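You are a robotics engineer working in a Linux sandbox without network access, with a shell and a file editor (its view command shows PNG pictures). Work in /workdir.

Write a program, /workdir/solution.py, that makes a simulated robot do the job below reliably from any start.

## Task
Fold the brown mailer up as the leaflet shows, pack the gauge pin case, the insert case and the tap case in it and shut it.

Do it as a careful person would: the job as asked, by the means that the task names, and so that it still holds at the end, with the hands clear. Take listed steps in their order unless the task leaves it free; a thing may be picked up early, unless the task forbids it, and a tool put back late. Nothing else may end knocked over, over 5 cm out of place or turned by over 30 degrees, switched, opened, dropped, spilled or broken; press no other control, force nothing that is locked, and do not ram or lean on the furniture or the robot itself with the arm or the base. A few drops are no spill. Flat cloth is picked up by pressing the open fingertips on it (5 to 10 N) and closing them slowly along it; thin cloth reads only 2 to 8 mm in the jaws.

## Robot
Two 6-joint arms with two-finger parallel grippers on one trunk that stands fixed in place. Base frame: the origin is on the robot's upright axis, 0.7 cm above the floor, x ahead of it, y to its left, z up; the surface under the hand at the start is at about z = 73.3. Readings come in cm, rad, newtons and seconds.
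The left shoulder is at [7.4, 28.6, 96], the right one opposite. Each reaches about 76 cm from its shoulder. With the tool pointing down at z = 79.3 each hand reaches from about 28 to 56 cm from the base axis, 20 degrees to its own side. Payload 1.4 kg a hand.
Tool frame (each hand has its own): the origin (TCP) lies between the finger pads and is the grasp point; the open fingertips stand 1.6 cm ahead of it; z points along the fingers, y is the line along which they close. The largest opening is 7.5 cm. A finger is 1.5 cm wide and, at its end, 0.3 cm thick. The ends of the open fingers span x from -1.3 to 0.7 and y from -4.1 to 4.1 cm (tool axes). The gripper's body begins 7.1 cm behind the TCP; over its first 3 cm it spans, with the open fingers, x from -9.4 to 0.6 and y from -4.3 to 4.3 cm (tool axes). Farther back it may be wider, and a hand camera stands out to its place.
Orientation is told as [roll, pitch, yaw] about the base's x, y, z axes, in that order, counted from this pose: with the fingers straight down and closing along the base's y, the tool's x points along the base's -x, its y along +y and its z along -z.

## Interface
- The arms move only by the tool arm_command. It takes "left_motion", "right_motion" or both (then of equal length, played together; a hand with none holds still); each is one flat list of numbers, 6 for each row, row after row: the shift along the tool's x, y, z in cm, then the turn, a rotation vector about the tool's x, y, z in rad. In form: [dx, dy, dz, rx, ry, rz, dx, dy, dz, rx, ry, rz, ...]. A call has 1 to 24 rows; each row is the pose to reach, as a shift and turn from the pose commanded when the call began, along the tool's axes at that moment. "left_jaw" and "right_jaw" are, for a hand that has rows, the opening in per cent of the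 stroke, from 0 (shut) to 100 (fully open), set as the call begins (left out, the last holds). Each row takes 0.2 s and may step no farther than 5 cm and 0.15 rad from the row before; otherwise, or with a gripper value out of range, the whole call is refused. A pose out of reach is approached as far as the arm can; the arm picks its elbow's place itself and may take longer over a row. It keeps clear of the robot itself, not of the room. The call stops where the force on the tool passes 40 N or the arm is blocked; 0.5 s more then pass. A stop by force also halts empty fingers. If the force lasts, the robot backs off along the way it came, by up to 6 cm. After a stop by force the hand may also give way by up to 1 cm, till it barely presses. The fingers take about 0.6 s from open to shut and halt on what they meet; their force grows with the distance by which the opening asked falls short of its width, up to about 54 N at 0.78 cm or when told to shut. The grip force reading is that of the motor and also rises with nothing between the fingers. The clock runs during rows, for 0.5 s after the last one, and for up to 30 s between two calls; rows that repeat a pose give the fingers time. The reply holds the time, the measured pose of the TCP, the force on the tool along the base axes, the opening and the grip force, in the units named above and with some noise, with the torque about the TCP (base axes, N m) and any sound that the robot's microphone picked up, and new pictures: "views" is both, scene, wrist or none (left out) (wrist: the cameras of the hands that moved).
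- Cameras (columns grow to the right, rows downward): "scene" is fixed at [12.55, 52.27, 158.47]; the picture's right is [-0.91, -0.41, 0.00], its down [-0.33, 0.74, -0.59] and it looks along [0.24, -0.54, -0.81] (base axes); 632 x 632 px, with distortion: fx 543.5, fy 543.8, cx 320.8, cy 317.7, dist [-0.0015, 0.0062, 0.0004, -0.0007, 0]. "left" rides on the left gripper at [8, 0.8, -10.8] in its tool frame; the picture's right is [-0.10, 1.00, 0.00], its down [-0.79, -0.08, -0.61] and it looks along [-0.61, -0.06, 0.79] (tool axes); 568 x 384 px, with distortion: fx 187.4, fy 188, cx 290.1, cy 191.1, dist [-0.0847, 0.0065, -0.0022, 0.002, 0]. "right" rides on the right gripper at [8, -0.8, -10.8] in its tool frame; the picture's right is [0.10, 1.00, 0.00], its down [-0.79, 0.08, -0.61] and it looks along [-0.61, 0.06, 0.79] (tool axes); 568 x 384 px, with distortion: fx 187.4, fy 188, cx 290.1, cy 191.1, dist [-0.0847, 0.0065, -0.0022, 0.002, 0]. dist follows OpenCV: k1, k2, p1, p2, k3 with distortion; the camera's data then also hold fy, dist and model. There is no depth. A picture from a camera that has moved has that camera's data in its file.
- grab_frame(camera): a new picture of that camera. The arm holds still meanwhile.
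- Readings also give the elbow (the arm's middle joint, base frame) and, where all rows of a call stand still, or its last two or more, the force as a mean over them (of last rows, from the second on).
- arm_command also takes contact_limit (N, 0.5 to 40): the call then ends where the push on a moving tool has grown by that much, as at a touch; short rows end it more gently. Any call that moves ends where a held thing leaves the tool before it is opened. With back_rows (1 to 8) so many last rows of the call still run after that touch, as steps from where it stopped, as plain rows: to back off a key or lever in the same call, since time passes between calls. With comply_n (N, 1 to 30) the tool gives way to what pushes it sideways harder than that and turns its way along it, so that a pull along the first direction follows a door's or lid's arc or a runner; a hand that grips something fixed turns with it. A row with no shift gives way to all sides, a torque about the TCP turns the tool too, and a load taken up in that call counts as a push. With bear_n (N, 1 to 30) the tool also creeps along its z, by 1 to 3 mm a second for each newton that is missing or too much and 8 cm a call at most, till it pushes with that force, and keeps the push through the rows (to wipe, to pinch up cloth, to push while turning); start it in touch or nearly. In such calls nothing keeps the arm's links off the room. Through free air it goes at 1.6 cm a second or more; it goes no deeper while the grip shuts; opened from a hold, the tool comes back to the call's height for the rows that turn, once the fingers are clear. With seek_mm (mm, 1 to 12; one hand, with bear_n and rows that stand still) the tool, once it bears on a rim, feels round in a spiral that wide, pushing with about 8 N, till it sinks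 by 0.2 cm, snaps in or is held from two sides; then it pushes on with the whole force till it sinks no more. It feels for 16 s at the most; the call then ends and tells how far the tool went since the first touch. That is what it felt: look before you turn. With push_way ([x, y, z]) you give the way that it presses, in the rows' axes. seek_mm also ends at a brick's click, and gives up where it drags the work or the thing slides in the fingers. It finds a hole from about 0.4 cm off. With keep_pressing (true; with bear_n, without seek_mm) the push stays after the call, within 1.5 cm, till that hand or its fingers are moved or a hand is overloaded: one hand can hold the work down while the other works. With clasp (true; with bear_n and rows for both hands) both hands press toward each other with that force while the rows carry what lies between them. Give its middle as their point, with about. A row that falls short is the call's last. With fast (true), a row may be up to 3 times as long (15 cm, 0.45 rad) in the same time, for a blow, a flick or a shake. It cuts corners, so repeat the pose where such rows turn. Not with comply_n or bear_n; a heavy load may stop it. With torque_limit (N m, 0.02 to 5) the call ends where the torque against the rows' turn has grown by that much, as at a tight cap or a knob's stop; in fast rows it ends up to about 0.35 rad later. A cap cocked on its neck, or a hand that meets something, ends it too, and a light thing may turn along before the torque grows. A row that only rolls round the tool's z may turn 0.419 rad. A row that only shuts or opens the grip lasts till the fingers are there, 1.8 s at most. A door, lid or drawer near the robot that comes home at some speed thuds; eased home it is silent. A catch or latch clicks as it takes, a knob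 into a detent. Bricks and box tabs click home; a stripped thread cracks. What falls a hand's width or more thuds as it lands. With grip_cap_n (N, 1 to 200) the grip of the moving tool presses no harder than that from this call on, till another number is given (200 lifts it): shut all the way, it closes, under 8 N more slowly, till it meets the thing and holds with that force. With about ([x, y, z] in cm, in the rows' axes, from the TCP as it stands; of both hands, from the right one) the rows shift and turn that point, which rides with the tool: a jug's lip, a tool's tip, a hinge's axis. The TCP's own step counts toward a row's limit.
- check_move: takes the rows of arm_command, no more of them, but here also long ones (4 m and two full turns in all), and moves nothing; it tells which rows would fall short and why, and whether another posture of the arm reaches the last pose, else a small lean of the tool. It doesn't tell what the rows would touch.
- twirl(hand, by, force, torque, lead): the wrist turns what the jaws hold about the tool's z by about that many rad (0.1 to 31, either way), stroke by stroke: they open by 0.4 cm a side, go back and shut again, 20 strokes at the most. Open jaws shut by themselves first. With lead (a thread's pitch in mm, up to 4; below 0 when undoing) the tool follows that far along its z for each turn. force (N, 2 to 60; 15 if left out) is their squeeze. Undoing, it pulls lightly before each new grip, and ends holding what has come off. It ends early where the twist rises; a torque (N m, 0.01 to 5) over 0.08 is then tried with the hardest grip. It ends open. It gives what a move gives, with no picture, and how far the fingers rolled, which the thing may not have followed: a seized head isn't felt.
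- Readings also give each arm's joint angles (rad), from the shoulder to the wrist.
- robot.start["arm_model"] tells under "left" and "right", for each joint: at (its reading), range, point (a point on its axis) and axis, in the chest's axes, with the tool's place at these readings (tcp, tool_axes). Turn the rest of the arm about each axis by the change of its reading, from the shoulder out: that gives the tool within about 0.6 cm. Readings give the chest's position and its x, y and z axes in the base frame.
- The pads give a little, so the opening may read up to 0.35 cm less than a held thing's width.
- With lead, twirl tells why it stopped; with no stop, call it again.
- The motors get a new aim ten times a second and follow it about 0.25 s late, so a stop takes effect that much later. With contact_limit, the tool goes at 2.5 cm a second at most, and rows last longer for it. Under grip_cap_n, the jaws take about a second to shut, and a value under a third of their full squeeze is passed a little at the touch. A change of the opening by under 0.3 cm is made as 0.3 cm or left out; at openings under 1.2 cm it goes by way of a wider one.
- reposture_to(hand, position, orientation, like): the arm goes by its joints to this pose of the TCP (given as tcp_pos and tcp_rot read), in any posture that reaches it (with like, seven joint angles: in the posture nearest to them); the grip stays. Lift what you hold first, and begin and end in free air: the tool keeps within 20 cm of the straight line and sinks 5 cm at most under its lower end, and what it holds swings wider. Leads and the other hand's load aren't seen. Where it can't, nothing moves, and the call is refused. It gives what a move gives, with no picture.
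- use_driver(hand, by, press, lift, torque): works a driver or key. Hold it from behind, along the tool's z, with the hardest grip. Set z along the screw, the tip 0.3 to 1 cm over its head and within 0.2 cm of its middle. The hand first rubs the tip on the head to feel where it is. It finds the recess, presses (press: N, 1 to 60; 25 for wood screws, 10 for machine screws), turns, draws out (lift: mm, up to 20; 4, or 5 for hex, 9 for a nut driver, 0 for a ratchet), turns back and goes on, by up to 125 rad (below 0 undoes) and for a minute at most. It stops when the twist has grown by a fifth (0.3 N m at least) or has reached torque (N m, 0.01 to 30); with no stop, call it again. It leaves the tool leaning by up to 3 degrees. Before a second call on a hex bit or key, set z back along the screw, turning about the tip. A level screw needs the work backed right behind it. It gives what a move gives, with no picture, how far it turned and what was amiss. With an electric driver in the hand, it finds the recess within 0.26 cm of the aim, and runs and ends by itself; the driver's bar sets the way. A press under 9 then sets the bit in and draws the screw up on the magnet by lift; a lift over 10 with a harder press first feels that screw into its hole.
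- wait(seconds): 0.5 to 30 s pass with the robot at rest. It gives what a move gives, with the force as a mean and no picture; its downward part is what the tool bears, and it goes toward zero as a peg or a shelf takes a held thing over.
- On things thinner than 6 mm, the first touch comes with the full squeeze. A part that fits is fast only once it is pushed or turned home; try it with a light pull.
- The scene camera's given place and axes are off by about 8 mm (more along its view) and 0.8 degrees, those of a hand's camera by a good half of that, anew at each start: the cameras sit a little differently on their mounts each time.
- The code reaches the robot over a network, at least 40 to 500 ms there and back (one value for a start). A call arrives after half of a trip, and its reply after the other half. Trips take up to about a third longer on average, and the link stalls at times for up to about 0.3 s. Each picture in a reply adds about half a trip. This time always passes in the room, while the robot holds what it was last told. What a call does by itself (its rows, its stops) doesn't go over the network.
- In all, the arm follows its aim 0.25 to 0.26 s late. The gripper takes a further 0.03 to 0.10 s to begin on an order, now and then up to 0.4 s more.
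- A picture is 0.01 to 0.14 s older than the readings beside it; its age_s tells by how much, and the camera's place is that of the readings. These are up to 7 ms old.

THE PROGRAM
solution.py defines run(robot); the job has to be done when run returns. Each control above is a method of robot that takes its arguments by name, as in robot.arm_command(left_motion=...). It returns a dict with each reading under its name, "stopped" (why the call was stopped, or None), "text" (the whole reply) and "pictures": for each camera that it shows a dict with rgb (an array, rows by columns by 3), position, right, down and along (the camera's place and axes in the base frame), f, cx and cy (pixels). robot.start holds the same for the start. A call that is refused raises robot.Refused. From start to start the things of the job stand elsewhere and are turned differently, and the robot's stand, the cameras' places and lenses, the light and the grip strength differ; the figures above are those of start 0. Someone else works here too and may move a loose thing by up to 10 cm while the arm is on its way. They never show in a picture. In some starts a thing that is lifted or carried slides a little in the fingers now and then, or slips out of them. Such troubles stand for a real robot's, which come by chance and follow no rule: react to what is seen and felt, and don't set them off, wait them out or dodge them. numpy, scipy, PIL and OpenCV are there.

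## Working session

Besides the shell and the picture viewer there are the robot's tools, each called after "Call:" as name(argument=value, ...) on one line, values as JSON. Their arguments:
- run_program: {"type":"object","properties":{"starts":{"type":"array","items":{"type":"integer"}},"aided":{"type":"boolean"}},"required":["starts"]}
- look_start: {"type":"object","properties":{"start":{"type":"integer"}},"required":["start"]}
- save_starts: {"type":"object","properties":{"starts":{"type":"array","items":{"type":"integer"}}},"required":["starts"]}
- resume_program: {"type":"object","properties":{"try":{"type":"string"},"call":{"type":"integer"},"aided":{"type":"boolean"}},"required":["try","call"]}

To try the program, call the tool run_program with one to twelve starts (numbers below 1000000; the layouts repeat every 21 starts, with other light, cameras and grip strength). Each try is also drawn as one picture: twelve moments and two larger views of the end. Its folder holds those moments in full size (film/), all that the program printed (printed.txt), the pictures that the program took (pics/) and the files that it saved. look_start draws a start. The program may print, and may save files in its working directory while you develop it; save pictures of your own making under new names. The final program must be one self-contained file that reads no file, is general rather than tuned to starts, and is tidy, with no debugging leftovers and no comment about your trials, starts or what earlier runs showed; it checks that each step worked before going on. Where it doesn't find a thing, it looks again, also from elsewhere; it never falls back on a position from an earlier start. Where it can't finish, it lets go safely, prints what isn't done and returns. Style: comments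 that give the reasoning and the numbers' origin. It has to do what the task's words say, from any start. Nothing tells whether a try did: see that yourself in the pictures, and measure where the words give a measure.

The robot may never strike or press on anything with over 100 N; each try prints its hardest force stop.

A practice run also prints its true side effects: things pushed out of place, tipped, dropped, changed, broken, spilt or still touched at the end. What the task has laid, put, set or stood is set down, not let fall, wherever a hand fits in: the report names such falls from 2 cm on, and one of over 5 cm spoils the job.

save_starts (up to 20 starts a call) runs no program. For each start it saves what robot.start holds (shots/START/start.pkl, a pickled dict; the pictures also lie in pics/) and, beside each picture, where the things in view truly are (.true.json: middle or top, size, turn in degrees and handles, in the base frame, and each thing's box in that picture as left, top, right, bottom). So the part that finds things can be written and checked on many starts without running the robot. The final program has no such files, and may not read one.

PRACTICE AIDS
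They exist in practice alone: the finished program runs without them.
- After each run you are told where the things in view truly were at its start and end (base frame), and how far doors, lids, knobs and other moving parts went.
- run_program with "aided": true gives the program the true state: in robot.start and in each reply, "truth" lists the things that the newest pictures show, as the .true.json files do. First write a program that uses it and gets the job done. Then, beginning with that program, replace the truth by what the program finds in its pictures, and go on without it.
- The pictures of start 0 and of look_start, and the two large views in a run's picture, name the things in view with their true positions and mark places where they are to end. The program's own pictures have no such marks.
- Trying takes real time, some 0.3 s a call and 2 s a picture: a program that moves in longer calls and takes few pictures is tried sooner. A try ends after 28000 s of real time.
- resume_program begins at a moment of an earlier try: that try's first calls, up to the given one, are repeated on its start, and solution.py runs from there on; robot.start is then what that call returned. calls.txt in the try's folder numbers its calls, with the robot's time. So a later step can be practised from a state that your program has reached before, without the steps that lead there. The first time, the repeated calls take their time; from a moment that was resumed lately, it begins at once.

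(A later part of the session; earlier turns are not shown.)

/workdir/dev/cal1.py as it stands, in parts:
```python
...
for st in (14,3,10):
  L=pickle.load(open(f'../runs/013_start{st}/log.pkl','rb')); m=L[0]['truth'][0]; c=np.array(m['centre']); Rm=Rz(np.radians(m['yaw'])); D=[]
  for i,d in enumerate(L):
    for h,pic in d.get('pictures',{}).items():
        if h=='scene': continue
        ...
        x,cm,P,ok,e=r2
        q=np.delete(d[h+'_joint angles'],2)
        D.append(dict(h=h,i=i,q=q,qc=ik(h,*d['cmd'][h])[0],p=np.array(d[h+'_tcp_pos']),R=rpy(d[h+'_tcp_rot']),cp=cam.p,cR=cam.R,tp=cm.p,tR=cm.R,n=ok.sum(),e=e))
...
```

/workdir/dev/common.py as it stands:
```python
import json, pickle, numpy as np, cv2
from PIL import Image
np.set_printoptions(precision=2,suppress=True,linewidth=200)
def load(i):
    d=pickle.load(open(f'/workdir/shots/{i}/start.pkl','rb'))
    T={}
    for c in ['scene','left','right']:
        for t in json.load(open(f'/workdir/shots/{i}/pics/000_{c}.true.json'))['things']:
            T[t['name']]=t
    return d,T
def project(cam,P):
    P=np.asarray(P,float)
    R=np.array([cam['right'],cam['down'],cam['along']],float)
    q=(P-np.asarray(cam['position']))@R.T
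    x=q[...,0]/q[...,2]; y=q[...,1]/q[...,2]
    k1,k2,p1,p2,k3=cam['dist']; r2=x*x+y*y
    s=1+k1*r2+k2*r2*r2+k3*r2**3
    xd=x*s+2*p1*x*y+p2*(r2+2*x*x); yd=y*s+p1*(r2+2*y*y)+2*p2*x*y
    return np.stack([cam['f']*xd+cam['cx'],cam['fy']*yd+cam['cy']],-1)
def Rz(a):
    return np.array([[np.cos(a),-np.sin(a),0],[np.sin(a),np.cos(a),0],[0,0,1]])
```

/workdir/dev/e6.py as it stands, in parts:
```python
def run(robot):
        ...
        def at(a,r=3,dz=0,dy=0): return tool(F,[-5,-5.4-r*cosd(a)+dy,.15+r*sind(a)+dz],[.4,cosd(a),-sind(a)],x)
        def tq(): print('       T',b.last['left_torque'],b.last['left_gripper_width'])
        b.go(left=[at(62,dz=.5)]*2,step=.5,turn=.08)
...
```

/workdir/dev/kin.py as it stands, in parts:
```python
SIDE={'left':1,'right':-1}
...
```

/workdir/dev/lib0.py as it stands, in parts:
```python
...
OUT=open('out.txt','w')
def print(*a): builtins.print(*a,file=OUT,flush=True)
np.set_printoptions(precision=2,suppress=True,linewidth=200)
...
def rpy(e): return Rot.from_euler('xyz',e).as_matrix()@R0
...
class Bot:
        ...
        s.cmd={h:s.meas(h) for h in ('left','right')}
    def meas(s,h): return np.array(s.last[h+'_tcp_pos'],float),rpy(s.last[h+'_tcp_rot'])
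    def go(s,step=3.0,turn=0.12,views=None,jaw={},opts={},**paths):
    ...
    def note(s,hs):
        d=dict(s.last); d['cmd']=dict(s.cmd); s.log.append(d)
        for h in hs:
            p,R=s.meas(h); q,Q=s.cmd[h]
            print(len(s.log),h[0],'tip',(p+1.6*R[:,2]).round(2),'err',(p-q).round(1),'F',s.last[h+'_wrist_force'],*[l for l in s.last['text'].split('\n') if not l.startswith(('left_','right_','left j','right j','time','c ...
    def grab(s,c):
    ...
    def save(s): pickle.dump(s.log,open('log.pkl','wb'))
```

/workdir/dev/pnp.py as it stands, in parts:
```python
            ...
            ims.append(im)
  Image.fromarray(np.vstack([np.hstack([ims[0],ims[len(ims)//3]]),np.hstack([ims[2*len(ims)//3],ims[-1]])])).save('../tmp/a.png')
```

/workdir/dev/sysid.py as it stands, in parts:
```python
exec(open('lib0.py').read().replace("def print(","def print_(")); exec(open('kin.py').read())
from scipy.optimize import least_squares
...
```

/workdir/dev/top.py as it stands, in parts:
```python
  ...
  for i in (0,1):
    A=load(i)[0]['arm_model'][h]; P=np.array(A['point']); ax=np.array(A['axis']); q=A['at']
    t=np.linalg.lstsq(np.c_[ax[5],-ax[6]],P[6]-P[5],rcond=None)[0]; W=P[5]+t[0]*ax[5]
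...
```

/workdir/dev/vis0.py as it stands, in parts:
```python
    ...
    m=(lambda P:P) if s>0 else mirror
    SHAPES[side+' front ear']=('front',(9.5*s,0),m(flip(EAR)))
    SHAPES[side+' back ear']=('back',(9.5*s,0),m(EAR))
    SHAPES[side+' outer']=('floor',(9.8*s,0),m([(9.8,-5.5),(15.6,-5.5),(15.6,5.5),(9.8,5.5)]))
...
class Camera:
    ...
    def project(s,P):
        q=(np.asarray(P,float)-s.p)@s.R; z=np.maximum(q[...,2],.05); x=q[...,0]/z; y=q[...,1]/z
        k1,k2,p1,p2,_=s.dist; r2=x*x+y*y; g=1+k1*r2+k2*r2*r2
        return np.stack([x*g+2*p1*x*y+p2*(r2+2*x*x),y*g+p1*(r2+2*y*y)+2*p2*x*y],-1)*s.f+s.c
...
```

View /workdir/tmp/a.png

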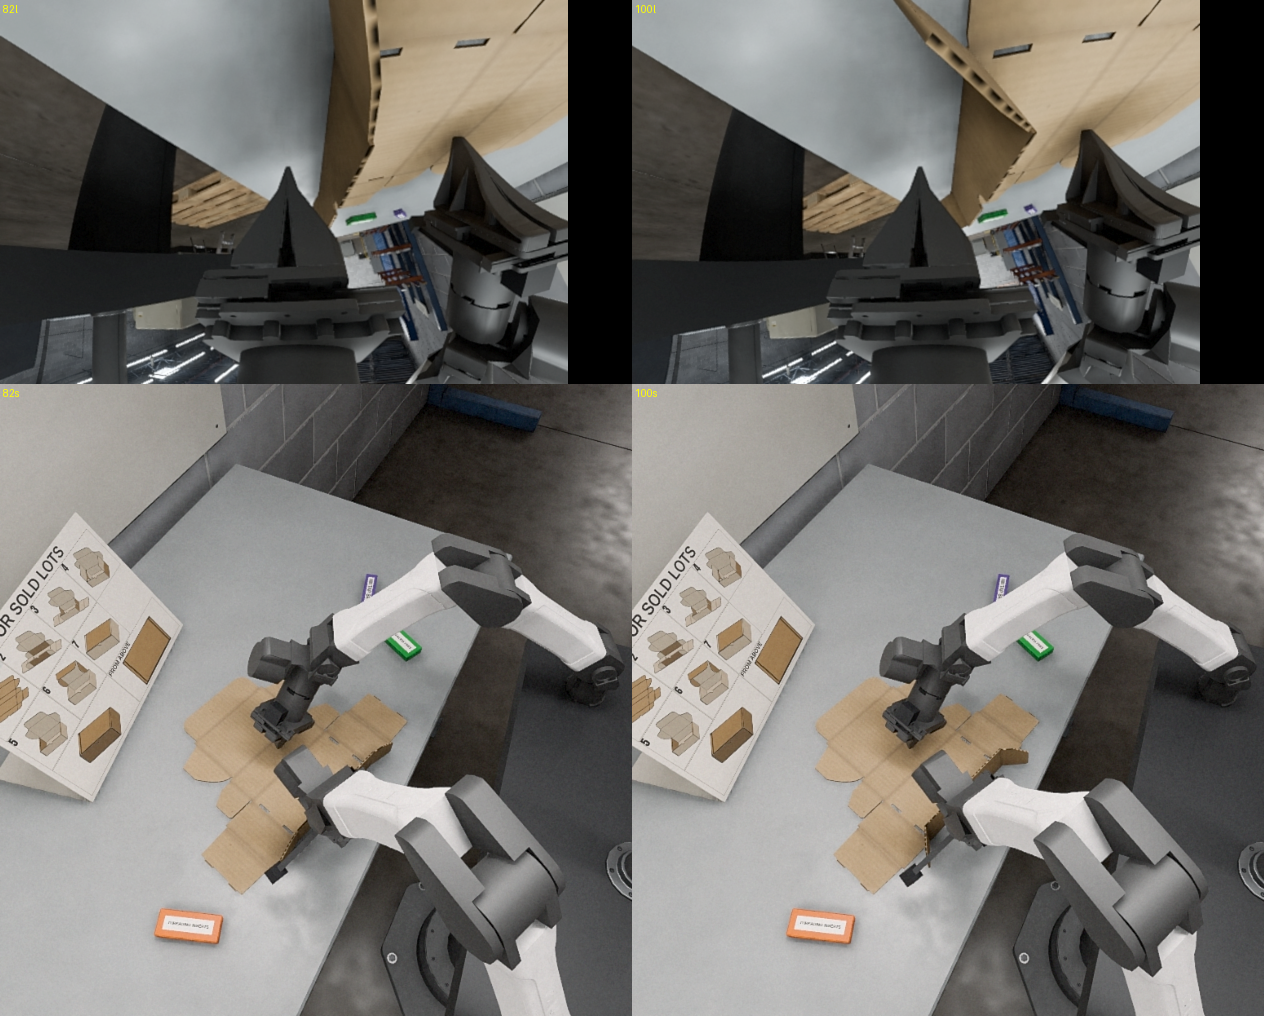

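```bash
cd /workdir/dev && cat > t.py <<'EOF'
exec(open('lib0.py').read().replace("def print(","def print_(")); exec(open('kin.py').read()); exec(open('vis0.py').read())
from PIL import Image
rows=[]
for st in (14,3,10):
  L=pickle.load(open(f'../runs/013_start{st}/log.pkl','rb')); ims=[]
  for h in SIDE:
    ds=[d for d in L if h in d.get('pictures',{}) and d[h+'_gripper_width']>7.3]
    d=max(ds,key=lambda d:np.percentile(d['pictures'][h]['rgb'][150:200,250:330],5))
    cam=Camera(d['pictures'][h]); p=np.array(d[h+'_tcp_pos']); R=rpy(d[h+'_tcp_rot'])
    print(st,h,R.T@(cam.p-p),(R.T@cam.R).T.ravel(),cam.f,cam.c,d[h+'_gripper_width'])
    k=4; im=cv2.resize(cam.rgb[145:225,205:365],None,fx=k,fy=k,interpolation=cv2.INTER_CUBIC); im=(255*(im/255)**.7).astype('uint8')
    for s in (1,-1):
        for P in [(.55,3.75,1.6),(-.45,3.75,1.6),(.6,3.75,0),(.6,3.75,-2),(.55,3.95,1.6),(-2.8,3.75,-.8)]:
            u=cam.project(p+R@(np.array(P)*[1,s,1])); cv2.circle(im,tuple(np.round((u-[205,145]+.5)*k-.5).astype(int)),2,(255,0,0),-1)
    ims.append(im)
  rows.append(np.hstack(ims))
Image.fromarray(np.vstack(rows)).save('../tmp/a.png')
EOF
python3 t.py
```

```text
14 left [  8.01   0.74 -10.73] [-0.1   1.    0.   -0.79 -0.08 -0.61 -0.61 -0.06  0.79] [187.4 188. ] [290.1 191.1] 7.51
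14 right [  8.04  -0.7  -10.77] [ 0.1   1.    0.   -0.79  0.08 -0.61 -0.61  0.06  0.79] [187.4 188. ] [290.1 191.1] 7.51
3 left [  8.     0.72 -10.68] [-0.1   1.   -0.   -0.79 -0.08 -0.61 -0.61 -0.06  0.79] [187.4 188. ] [290.1 191.1] 7.5
3 right [  8.06  -0.71 -10.78] [ 0.1   1.   -0.   -0.79  0.08 -0.61 -0.61  0.06  0.79] [187.4 188. ] [290.1 191.1] 7.5
10 left [  8.01   0.77 -10.73] [-0.1   1.   -0.   -0.79 -0.08 -0.61 -0.61 -0.06  0.79] [187.4 188. ] [290.1 191.1] 7.5
10 right [  8.07  -0.72 -10.77] [ 0.1   1.    0.   -0.79  0.08 -0.61 -0.61  0.06  0.79] [187.4 188. ] [290.1 191.1] 7.5
```

View /workdir/tmp/a.png

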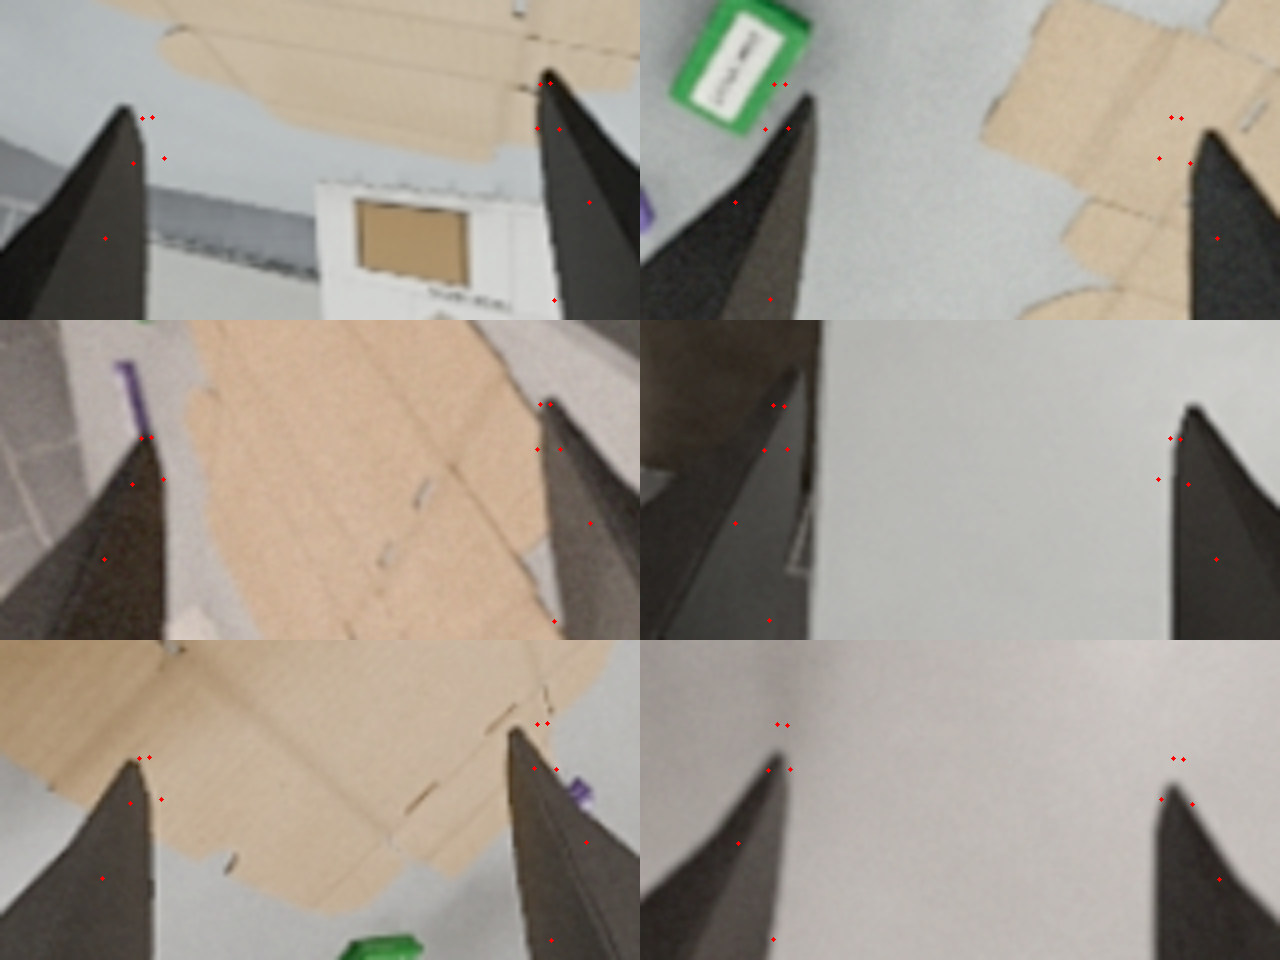

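```bash
cd /workdir/src && cat > a_base.py <<'EOF'
"""Folds a flat mailer, packs three cases in it and shuts it.

Lengths are in cm, forces in N, joint angles in rad and crease angles in degrees.
"""
import itertools
from collections import namedtuple

import cv2
import numpy as np
from scipy.spatial.transform import Rotation

UP = np.array([0.0, 0.0, 1.0])
SIDE = {"left": 1, "right": -1}
OTHER = {"left": "right", "right": "left"}


class Trouble(Exception):
    """A step cannot be done as things stand."""


# ------------------------------------------------------------------ geometry

def vec(*parts):
    return np.array(parts, float)


def unit(v):
    v = np.asarray(v, float)
    return v / (np.linalg.norm(v, axis=-1, keepdims=True) + 1e-12)


def norm(v):
    return np.linalg.norm(v, axis=-1)


def sind(a):
    return np.sin(np.radians(a))


def cosd(a):
    return np.cos(np.radians(a))


def wrap(a):
    return (a + np.pi) % (2 * np.pi) - np.pi


def turn(rotvec):
    return Rotation.from_rotvec(rotvec).as_matrix()


def turn_of(matrix):
    return Rotation.from_matrix(matrix).as_rotvec()


def axes(z, x):
    """Axes with the given z, and x as near to the given one as may be."""
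    z = unit(z)
    x = unit(np.asarray(x, float) - z * np.dot(x, z))
    return np.c_[x, np.cross(z, x), z]


# ------------------------------------------------------------------ the arms

# A hand's pose is that of the point midway between the fingertips, TIP ahead of the TCP.
# push and twist are the force and the torque that it is to put on the work there.
Pose = namedtuple("Pose", "p R push twist", defaults=(np.zeros(3), np.zeros(3)))
TIP = 1.6
STROKE = 7.5

# Link lengths and joint ranges, as robot.start["arm_model"] gives them.
SHOULDER = vec(6, 30, 96)
UPPER_ARM, FOREARM, WRIST_LINK, ELBOW_ZERO = 26.4, 25.225, 7.4, 1.811
WRIST = vec(-4.4, 0, -16.63 - TIP)
Q_LOW = vec(-2.58, -1.535, 0.035, -1.535, 0.035, -2.059)
Q_HIGH = vec(3.01, 2.059, 3.054, 1.535, 3.106, 2.059)

Chain = namedtuple("Chain", "p R points axes")


def chain(side, q):
    """The tip's pose, and a point on and the direction of each joint axis; q is (..., 6)."""
    s = SIDE[side]
    q1, q2, q3, q4, q5, q6 = np.moveaxis(np.asarray(q, float), -1, 0)[..., None]
    out = np.cos(q1) * vec(1, 0, 0) - s * np.sin(q1) * vec(0, 1, 0)
    across = np.cos(q1) * vec(0, 1, 0) + s * np.sin(q1) * vec(1, 0, 0)

    def rising(a):
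        return np.cos(a) * out + np.sin(a) * UP

    root = SHOULDER * [1, s, 1] + 0 * out
    shoulder = root + 2 * out
    elbow = shoulder + UPPER_ARM * rising(np.pi / 2 - q2)
    knuckle = elbow + FOREARM * rising(ELBOW_ZERO - q2 - q3)
    pitch = np.pi / 2 - q2 - q3 - q4
    wrist = knuckle + WRIST_LINK * rising(pitch)
    pivot = rising(pitch + np.pi / 2)
    z = np.sin(q5) * rising(pitch) - s * np.cos(q5) * across
    level = np.sin(q5) * across + s * np.cos(q5) * rising(pitch)
    x = -np.cos(q6) * pivot - s * np.sin(q6) * level
    y = np.cos(q6) * level - s * np.sin(q6) * pivot
    R = np.stack([x, y, z], -1)
    return Chain(wrist - R @ WRIST, R, np.stack([root, shoulder, elbow, knuckle, wrist, wrist], -2),
                 np.stack([-s * UP + 0 * out, across, across, across, s * pivot, -s * z], -2))


def joints_for(side, p, R):
    """Joint angles for a tip pose, and how far (rad) they stay inside the arm's limits."""
    s = SIDE[side]
    wrist = p + R @ WRIST - SHOULDER * [1, s, 1]
    out = unit(wrist * [1, 1, 0])
    across = vec(-out[1], out[0], 0)
    pitch = np.arctan2(R[:, 2] @ out, -R[2, 2]) - np.pi / 2
    pivot = -np.sin(pitch) * out + np.cos(pitch) * UP
    far = wrist @ out - 2 - WRIST_LINK * np.cos(pitch)
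    high = wrist[2] - WRIST_LINK * np.sin(pitch)
    span = np.hypot(far, high)
    bend = np.arccos(np.clip((span ** 2 - UPPER_ARM ** 2 - FOREARM ** 2) / (2 * UPPER_ARM * FOREARM), -1, 1))
    rise = np.arctan2(high, far) + np.arctan2(FOREARM * np.sin(bend), UPPER_ARM + FOREARM * np.cos(bend))
    q2 = np.pi / 2 - rise
    q3 = ELBOW_ZERO - np.pi / 2 + bend
    q = vec(-s * np.arctan2(out[1], out[0]), q2, q3, np.pi / 2 - pitch - q2 - q3,
            np.arccos(np.clip(-s * R[:, 2] @ across, -1, 1)), np.arctan2(-s * R[:, 1] @ pivot, -R[:, 0] @ pivot))
    return q, min((q - Q_LOW).min(), (Q_HIGH - q).min(), (UPPER_ARM + FOREARM - span) / 10)


def jacobian(side, q):
    """The tip's shift (cm) and turn for one rad of each joint, 6 x 6."""
    c = chain(side, q)
    return np.r_[np.cross(c.axes, c.p - c.points).T, c.axes.T]


def beads(a, b, count, radius):
    """A row of spheres (x, y, z, r) from a to b."""
    centres = np.linspace(a, b, count, axis=-2)
    return np.concatenate([centres, np.full(centres.shape[:-1] + (1,), radius)], -1)


# Spheres that fill the hand, in the tip's axes, sized from the robot's description and its
# pictures. A finger is a flat triangle: straight on the camera's side, with a heel opposite.
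FINGER = np.vstack([beads((0.4, 0.15, -0.15), (-0.4, 0.15, -0.15), 2, 0.15),
                    beads((0.35, 0.25, -1.3), (-1.5, 0.25, -1.3), 3, 0.25),
                    beads((0.25, 0.35, -2.6), (-2.7, 0.35, -2.6), 3, 0.35),
                    beads((0, 0.65, -4.3), (-4.4, 0.65, -4.3), 4, 0.65),
                    beads((-0.5, 1.1, -7), (-8.3, 1.1, -7), 5, 1.2)])
PALM = np.vstack([beads((-0.5, y, -9.6), (-8.3, y, -9.6), 4, 1.5) for y in (-3.2, 0, 3.2)]
                 + [beads((-4.4, 0, -12.5), (-4.4, 0, -19), 3, 3.3), [(-8.3, 0, -12, 1.6)],
                    beads((0, 0, -13.9), (6, 0, -13.5), 4, 1.0), [(8.7, 0, -13.3, 2.2)]])
FINGER_BEADS = 2 * len(FINGER)
HAND_BEADS = FINGER_BEADS + len(PALM)


def arm_beads(side, q, opening):
    """Spheres that fill the fingers, the rest of the hand and the arm, in that order."""
    c = chain(side, q)
    finger = FINGER + [0, opening / 2, 0, 0]
    local = np.vstack([finger, finger * [1, -1, 1, 1], PALM])
    centres = local[:, :3] @ np.swapaxes(c.R, -1, -2) + c.p[..., None, :]
    hand = np.concatenate([centres, 0 * centres[..., :1] + local[:, 3:]], -1)
    _, shoulder, elbow, knuckle, wrist, _ = np.moveaxis(c.points, -2, 0)
    motor = SIDE[side] * c.axes[..., 4, :]
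    along = unit(knuckle - elbow)
    crank = elbow + 5.8 * np.cross(along, c.axes[..., 1, :]) + 1.4 * along
    return np.concatenate([hand, beads(wrist + 3.5 * motor, wrist + 7 * motor, 2, 3.5),
                           beads(knuckle, knuckle, 1, 4.4), beads(knuckle, crank, 7, 3.5),
                           beads(crank, elbow, 2, 5.2), beads(elbow, (elbow + shoulder) / 2, 4, 3.5)], -2)


# ------------------------------------------------------------------ the mailer

HALF_CARD = 0.15
HALF_DEPTH = 5.4   # from the floor's middle to the front and back creases
HALF_WIDTH = 9.8   # to the side creases
HEIGHT = 5.8

Panel = namedtuple("Panel", "parent outward crease outline")


def blank_panels():
    """The flat blank, measured in its pictures.

    The origin is the floor's middle, y points to the lid, and left is -x. A panel hangs on its
    parent by a crease that lies `crease` from the origin, square to `outward`.
    """
    def mirror(outline):
        return [(-x, y) for x, y in reversed(outline)]

    def flip(outline):
        return [(x, -y) for x, y in reversed(outline)]

    def whole(half):
        return half + mirror(half)

    ear = [(9.5, 5.68), (14.2, 5.68), (14.5, 6.0), (14.5, 9.6), (12.0, 10.9), (9.5, 11.1)]
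    inner = [(21.95, 2.0), (22.25, 2.1), (22.25, 3.6), (21.95, 3.7), (21.95, 4.8), (16.3, 5.15)]
    wing = [(8.7, 11.5), (10.4, 12.1), (11.7, 13.2), (12.9, 14.8), (13.6, 16.3), (13.6, 19.3), (8.7, 21.1)]
    rows = {
        "floor": (None, (0, 1), 0, whole([(9.8, -5.4), (9.8, 5.4)])),
        "front wall": ("floor", (0, -1), 5.4,
                       whole([(0.55, -10.25), (0.95, -10.65), (1.1, -11.2), (9.5, -11.2), (9.5, -5.4)])),
        "back wall": ("floor", (0, 1), 5.4, whole([(9.5, 5.4), (9.5, 11.2)])),
        "lid": ("back wall", (0, 1), 11.2, whole([(8.7, 11.2), (8.7, 21.7)])),
        "tuck flap": ("lid", (0, 1), 21.7,
                      whole([(8.35, 21.7), (8.2, 25.1), (7.9, 26.0), (7.3, 26.65), (6.4, 26.9)])),
    }
    for side, s, place in (("right", 1, list), ("left", -1, mirror)):
        rows[side + " front ear"] = ("front wall", (s, 0), 9.5, place(flip(ear)))
        rows[side + " back ear"] = ("back wall", (s, 0), 9.5, place(ear))
        rows[side + " outer wall"] = ("floor", (s, 0), 9.8,
                                      place([(9.8, -5.5), (15.6, -5.5), (15.6, 5.5), (9.8, 5.5)]))
        rows[side + " wall top"] = (side + " outer wall", (s, 0), 15.6,
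                                    place([(15.6, -5.2), (16.3, -5.2), (16.3, 5.2), (15.6, 5.2)]))
        rows[side + " inner wall"] = (side + " wall top", (s, 0), 16.3, place(flip(inner) + inner))
        rows[side + " lid wing"] = ("lid", (s, 0), 8.7, place(wing))
    return {name: Panel(parent, vec(*outward, 0), crease, np.c_[outline, np.zeros(len(outline))])
            for name, (parent, outward, crease, outline) in rows.items()}


PANELS = blank_panels()
NAMES = list(PANELS)
CREASES = NAMES[1:]
PANEL_LOW = np.array([panel.outline.min(0) for panel in PANELS.values()])
PANEL_HIGH = np.array([panel.outline.max(0) for panel in PANELS.values()])


class Mailer:
    """The floor's place p and axes R, and the angle of each crease."""

    def __init__(self, p, R, angles=None):
        self.p, self.R = p, R
        self.angles = {**dict.fromkeys(CREASES, 0.0), **(angles or {})}
        self.yaw = np.arctan2(R[1, 0], R[0, 0])
        self.frames = {"floor": (p, R)}
        for name in CREASES:
            parent, outward, crease, _ = PANELS[name]
            origin, M = self.frames[parent]
            bend = cv2.Rodrigues(np.radians(self.angles[name]) * vec(outward[1], -outward[0], 0))[0]
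            self.frames[name] = (origin + M @ (outward - bend @ outward) * crease, M @ bend)
        self.origins = np.array([self.frames[name][0] for name in NAMES])
        self.axes = np.array([self.frames[name][1] for name in NAMES])

    def bent(self, angles):
        return Mailer(self.p, self.R, {**self.angles, **angles})

    def point(self, local, panel="floor"):
        origin, M = self.frames[panel]
        return origin + np.asarray(local, float) @ M.T

    def pose(self, tip, z, x, push=(0, 0, 0), twist=(0, 0, 0), panel="floor"):
        """A hand's pose, given in the axes of one panel."""
        M = self.frames[panel][1]
        return Pose(self.point(tip, panel), M @ axes(z, x), M @ vec(*push), M @ vec(*twist))

    def distance(self, points):
        """From each point to each panel's bounding rectangle."""
        local = np.einsum("...nj,njk->...nk", points[..., None, :] - self.origins, self.axes)
        return norm(local - np.clip(local, PANEL_LOW, PANEL_HIGH)) - HALF_CARD
EOF
cd ../dev && cat > t.py <<'EOF'
import runpy,pickle,glob
import numpy as np
np.set_printoptions(precision=2,suppress=True,linewidth=200)
old={}; exec(open('lib0.py').read().replace("def print(","def print_(")+open('kin.py').read(),old)
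exec(open('../src/a_base.py').read())
rng=np.random.default_rng(0)
for h in SIDE:
    q=np.array([.4,.5,1.8,.8,1.3,-.5])+rng.normal(0,.3,6); c=chain(h,q); p,R=old['fk'](h,q)
    print(abs(c.p-p-1.6*R[:,2]).max(),abs(c.R-R).max(),abs(joints_for(h,c.p,c.R)[0]-q).max(),abs(jacobian(h,q)/np.array([100,100,100,1,1,1])[:,None]-old['jac'](h,q,(0,0,1.6))).max(),arm_beads(h,np.array([q,q]),3).shape)
L=pickle.load(open('../runs/012_start14/log.pkl','rb'))+pickle.load(open('../runs/011_start14/log.pkl','rb'))[15:22]
for d in L[:17]+L[28:]:
    h='left'; q=np.delete(d[h+'_joint angles'],2); e=old['ik'](h,*d['cmd'][h])[0]-q
    print((e*1e3).round(0),-old['jac'](h,q).T@np.r_[d[h+'_wrist_force'],d[h+'_torque']],-jacobian(h,q)[:3].T@d[h+'_wrist_force']/100)
EOF
python3 t.py
```

```text
7.105427357601002e-15 1.6653345369377348e-16 5.0182080713057076e-14 1.9464675407587784e-06 (2, 71, 4)
5.10702591327572e-15 1.1102230246251565e-16 5.839773109528323e-14 1.8976239189449906e-06 (2, 71, 4)
[-10.  33. -25. -68.  10. -32.] [-1.01 -0.54 -3.21 -2.9   0.3  -0.59] [-1.16 -0.68 -3.34 -3.03  0.4  -0.53]
[-11.  45. -30. -78.  19. -34.] [-1.35  0.09 -3.03 -3.21  0.46 -0.64] [-1.5  -0.09 -3.2  -3.39  0.59 -0.61]
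[  5. -24.  14. -47.  16.  10.] [ 0.77  0.26  1.84  1.15 -0.33  0.27] [ 0.9   0.39  1.97  1.28 -0.44  0.24]
[ -6.  20. -23. -32.  -9. -21.] [-1.21 -1.29 -3.07 -2.41  0.26 -0.52] [-1.38 -1.43 -3.21 -2.55  0.38 -0.45]
[  -4.   42.   -9. -112.    7.  -23.] [-0.36  1.04 -2.44 -3.31  0.18 -0.63] [-0.48  0.86 -2.62 -3.49  0.29 -0.61]
[  -1.   68.   -1. -146.   19.  -24.] [-0.54  3.45 -1.22 -3.39  0.44 -0.59] [-0.58  3.28 -1.39 -3.56  0.63 -0.64]
[  -0.   60.   12. -161.   21.  -25.] [-0.87  3.05 -1.48 -3.49  0.53 -0.62] [-0.94  2.85 -1.68 -3.68  0.71 -0.66]
[  -0.   69.   -1. -155.   24.  -25.] [-0.85  3.08 -1.55 -3.56  0.51 -0.62] [-0.91  2.86 -1.77 -3.78  0.7  -0.68]
[   1.   68.   10. -170.   26.  -25.] [-0.68  3.09 -1.74 -3.87  0.49 -0.71] [-0.76  2.93 -1.9  -4.03  0.65 -0.72]
[  5. -30.  14. -48.  15.  12.] [ 0.87  0.24  1.74  1.21 -0.34  0.26] [ 0.97  0.35  1.85  1.32 -0.45  0.24]
[ -9.  27. -27. -45. -11. -19.] [-1.89 -1.03 -3.25 -2.82  0.5  -0.56] [-2.02 -1.21 -3.43 -3.    0.65 -0.54]
[  -2.   67.  -11. -119.   14.  -24.] [-0.61  2.24 -1.8  -3.28  0.37 -0.58] [-0.67  2.08 -1.96 -3.44  0.52 -0.61]
[   1.   86.    8. -154.   27.  -23.] [ 0.33  4.88  0.62 -2.21  0.37 -0.49] [ 0.29  5.    0.73 -2.1   0.54 -0.39]
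[   1.   88.    8. -157.   31.  -27.] [-0.68  4.72 -0.76 -3.54  0.72 -0.65] [-0.75  4.55 -0.93 -3.71  0.89 -0.68]
[   3.   96.   -0. -153.   33.  -27.] [ 0.08  5.13 -0.04 -3.07  0.5  -0.65] [ 0.    5.21  0.03 -3.    0.69 -0.55]
[   2.   98.   -1. -152.   34.  -27.] [-0.6   4.86 -0.48 -3.3   0.74 -0.61] [-0.67  4.71 -0.64 -3.46  0.89 -0.64]
[   2.   89.    9. -157.   34.  -27.] [-0.07  4.19 -0.84 -3.33  0.45 -0.6 ] [-0.13  4.04 -0.99 -3.48  0.61 -0.63]
[ -6.  14. -18.  11. -14. -14.] [-0.96 -0.47 -2.19 -1.39  0.37 -0.3 ] [-1.09 -0.64 -2.36 -1.56  0.5  -0.29]
[ -8.  22. -23.  -9. -17. -18.] [-0.84 -1.01 -2.64 -1.8   0.21 -0.37] [-0.96 -1.14 -2.77 -1.93  0.31 -0.34]
[ -6.  28. -14. -35.  -6. -25.] [-0.87  0.36 -2.09 -2.04  0.31 -0.41] [-1.    0.17 -2.28 -2.23  0.47 -0.4 ]
[ -7.  31. -22. -45.  -0. -26.] [-1.12 -0.07 -2.7  -2.47  0.42 -0.54] [-1.29 -0.22 -2.86 -2.62  0.54 -0.47]
[ -7.  37. -27. -65.   9. -26.] [-1.24 -0.65 -3.16 -2.7   0.41 -0.59] [-1.4  -0.72 -3.22 -2.76  0.52 -0.5 ]
[ -9.  39. -26. -95.  20. -26.] [-0.89  0.82 -2.18 -2.52  0.39 -0.56] [-1.03  0.75 -2.24 -2.58  0.56 -0.47]
[ -14.   50.  -18. -139.   50.  -43.] [-1.54  0.7  -2.9  -3.25  0.64 -0.73] [-1.73  0.6  -3.   -3.36  0.83 -0.62]
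```

```bash
cd /workdir/dev && cat > t.py <<'EOF'
from common import *
import os
rng=np.random.default_rng(0); S={}
for i in sorted(map(int,os.listdir('../shots'))):
    d,T=load(i); m=T['brown mailer']; c=np.array(m['centre']); R=Rz(np.radians(m['yaw']))
    for n,pic in d['pictures'].items():
        f=cv2.GaussianBlur(pic['rgb'].astype(np.float32),(0,0),1)
        def col(P,sat=False):
            u=project(pic,P); ok=(u>2).all(1)&(u<np.array(f.shape[1::-1])-3).all(1)&((P-pic['position'])@pic['along']>.4*np.linalg.norm(P-pic['position'],axis=1)); u=u[ok].astype(int); v=f[u[:,1],u[:,0]]; v=v[v.max(1)>90]
            if sat: v=v[np.ptp(v,axis=1)>.3*v.max(1)]
            return np.median(v,0) if len(v)>100 else None
        card=col(c+np.c_[rng.uniform(-9,9,400),rng.uniform(-8,22,400),np.zeros(400)]@R.T)
        tab=col(np.c_[rng.uniform(40,58,900),c[1]+rng.choice([-1,1],900)*rng.uniform(27,40,900),np.full(900,c[2])])
        if tab is None: continue
        ch=lambda v:np.array([np.log((v[0]+8)/(v[1]+8)),np.log((v[1]+8)/(v[2]+8)),np.log(v.mean()+8)])
        S.setdefault('table',[]).append(ch(tab))
        if card is not None: S.setdefault('card',[]).append(ch(card)-ch(tab))
        for k in ('gauge pin case','insert case','tap case'):
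            if k in T:
                t=T[k]; v=col(t['centre']+(np.c_[rng.uniform(-.5,.5,(900,2)),np.full(900,.5)]*t['size'])@Rz(np.radians(t['yaw'])).T,True)
                if v is not None: S.setdefault(k,[]).append(ch(v)-ch(tab))
for k,v in S.items(): print(k,len(v),*np.percentile(v,[0,5,50,95,100],axis=0).T)
L=pickle.load(open('../runs/012_start14/log.pkl','rb')); f=cv2.GaussianBlur(L[-1]['pictures']['left']['rgb'].astype(np.float32),(0,0),1.5)
for n,(x,y) in dict(shadow=(315,110),wall=(350,130),wall2=(335,190),pallet=(230,195),floor=(30,150),flat=(450,80),dark=(120,170)).items(): print(n,ch(f[y,x])-ch(f[60,180]))
print(set((p['f'],p['cx'],p['rgb'].shape) for i in range(21) for p in load(i)[0]['pictures'].values()))
EOF
python3 t.py
```

```text
table 123 [-0.1  -0.05 -0.01  0.05  0.12] [-0.08 -0.04 -0.    0.04  0.05] [4.81 4.95 5.13 5.27 5.35]
card 123 [0.03 0.11 0.15 0.18 0.21] [0.13 0.15 0.21 0.27 0.3 ] [-0.25 -0.21 -0.09  0.03  0.11]
insert case 87 [0.25 0.29 0.43 0.61 0.71] [0.11 0.14 0.29 0.59 0.97] [-1.02 -0.69 -0.1   0.08  0.21]
gauge pin case 82 [-1.34 -1.07 -0.63 -0.41 -0.34] [0.32 0.39 0.53 0.81 0.89] [-0.87 -0.81 -0.59 -0.33 -0.22]
tap case 43 [0.07 0.07 0.14 0.2  0.22] [-0.62 -0.57 -0.48 -0.41 -0.4 ] [-0.73 -0.68 -0.53 -0.35 -0.29]
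shadow [-0.01  0.   -0.37]
wall [ 0.28  0.44 -0.96]
wall2 [ 0.27  0.41 -0.79]
pallet [ 0.25  0.35 -0.45]
floor [ 0.1   0.11 -1.06]
flat [0.15 0.19 0.11]
dark [ 0.01  0.01 -1.94]
{(745.2, 320.8, (632, 632, 3)), (561.7, 320.8, (632, 632, 3)), (572.6, 320.8, (632, 632, 3)), (619.4, 320.8, (632, 632, 3)), (613.1, 320.8, (632, 632, 3)), (778.1, 320.8, (632, 632, 3)), (558.8, 320.8, (632, 632, 3)), (593.4, 320.8, (632, 632, 3)), (552.2, 320.8, (632, 632, 3)), (852.9, 320.8, (632, 632, 3)), (611.1, 320.8, (632, 632, 3)), (662.8, 320.8, (632, 632, 3)), (630.0, 320.8, (632, 632, 3)), (677.0, 320.8, (632, 632, 3)), (543.5, 320.8, (632, 632, 3)), (629.3, 320.8, (632, 632, 3)), (755.1, 320.8, (632, 632, 3)), (602.2, 320.8, (632, 632, 3)), (530.5, 320.8, (632, 632, 3)), (187.4, 290.1, (384, 568, 3)), (764.7, 320.8, (632, 632, 3)), (641.0, 320.8, (632, 632, 3))}
```

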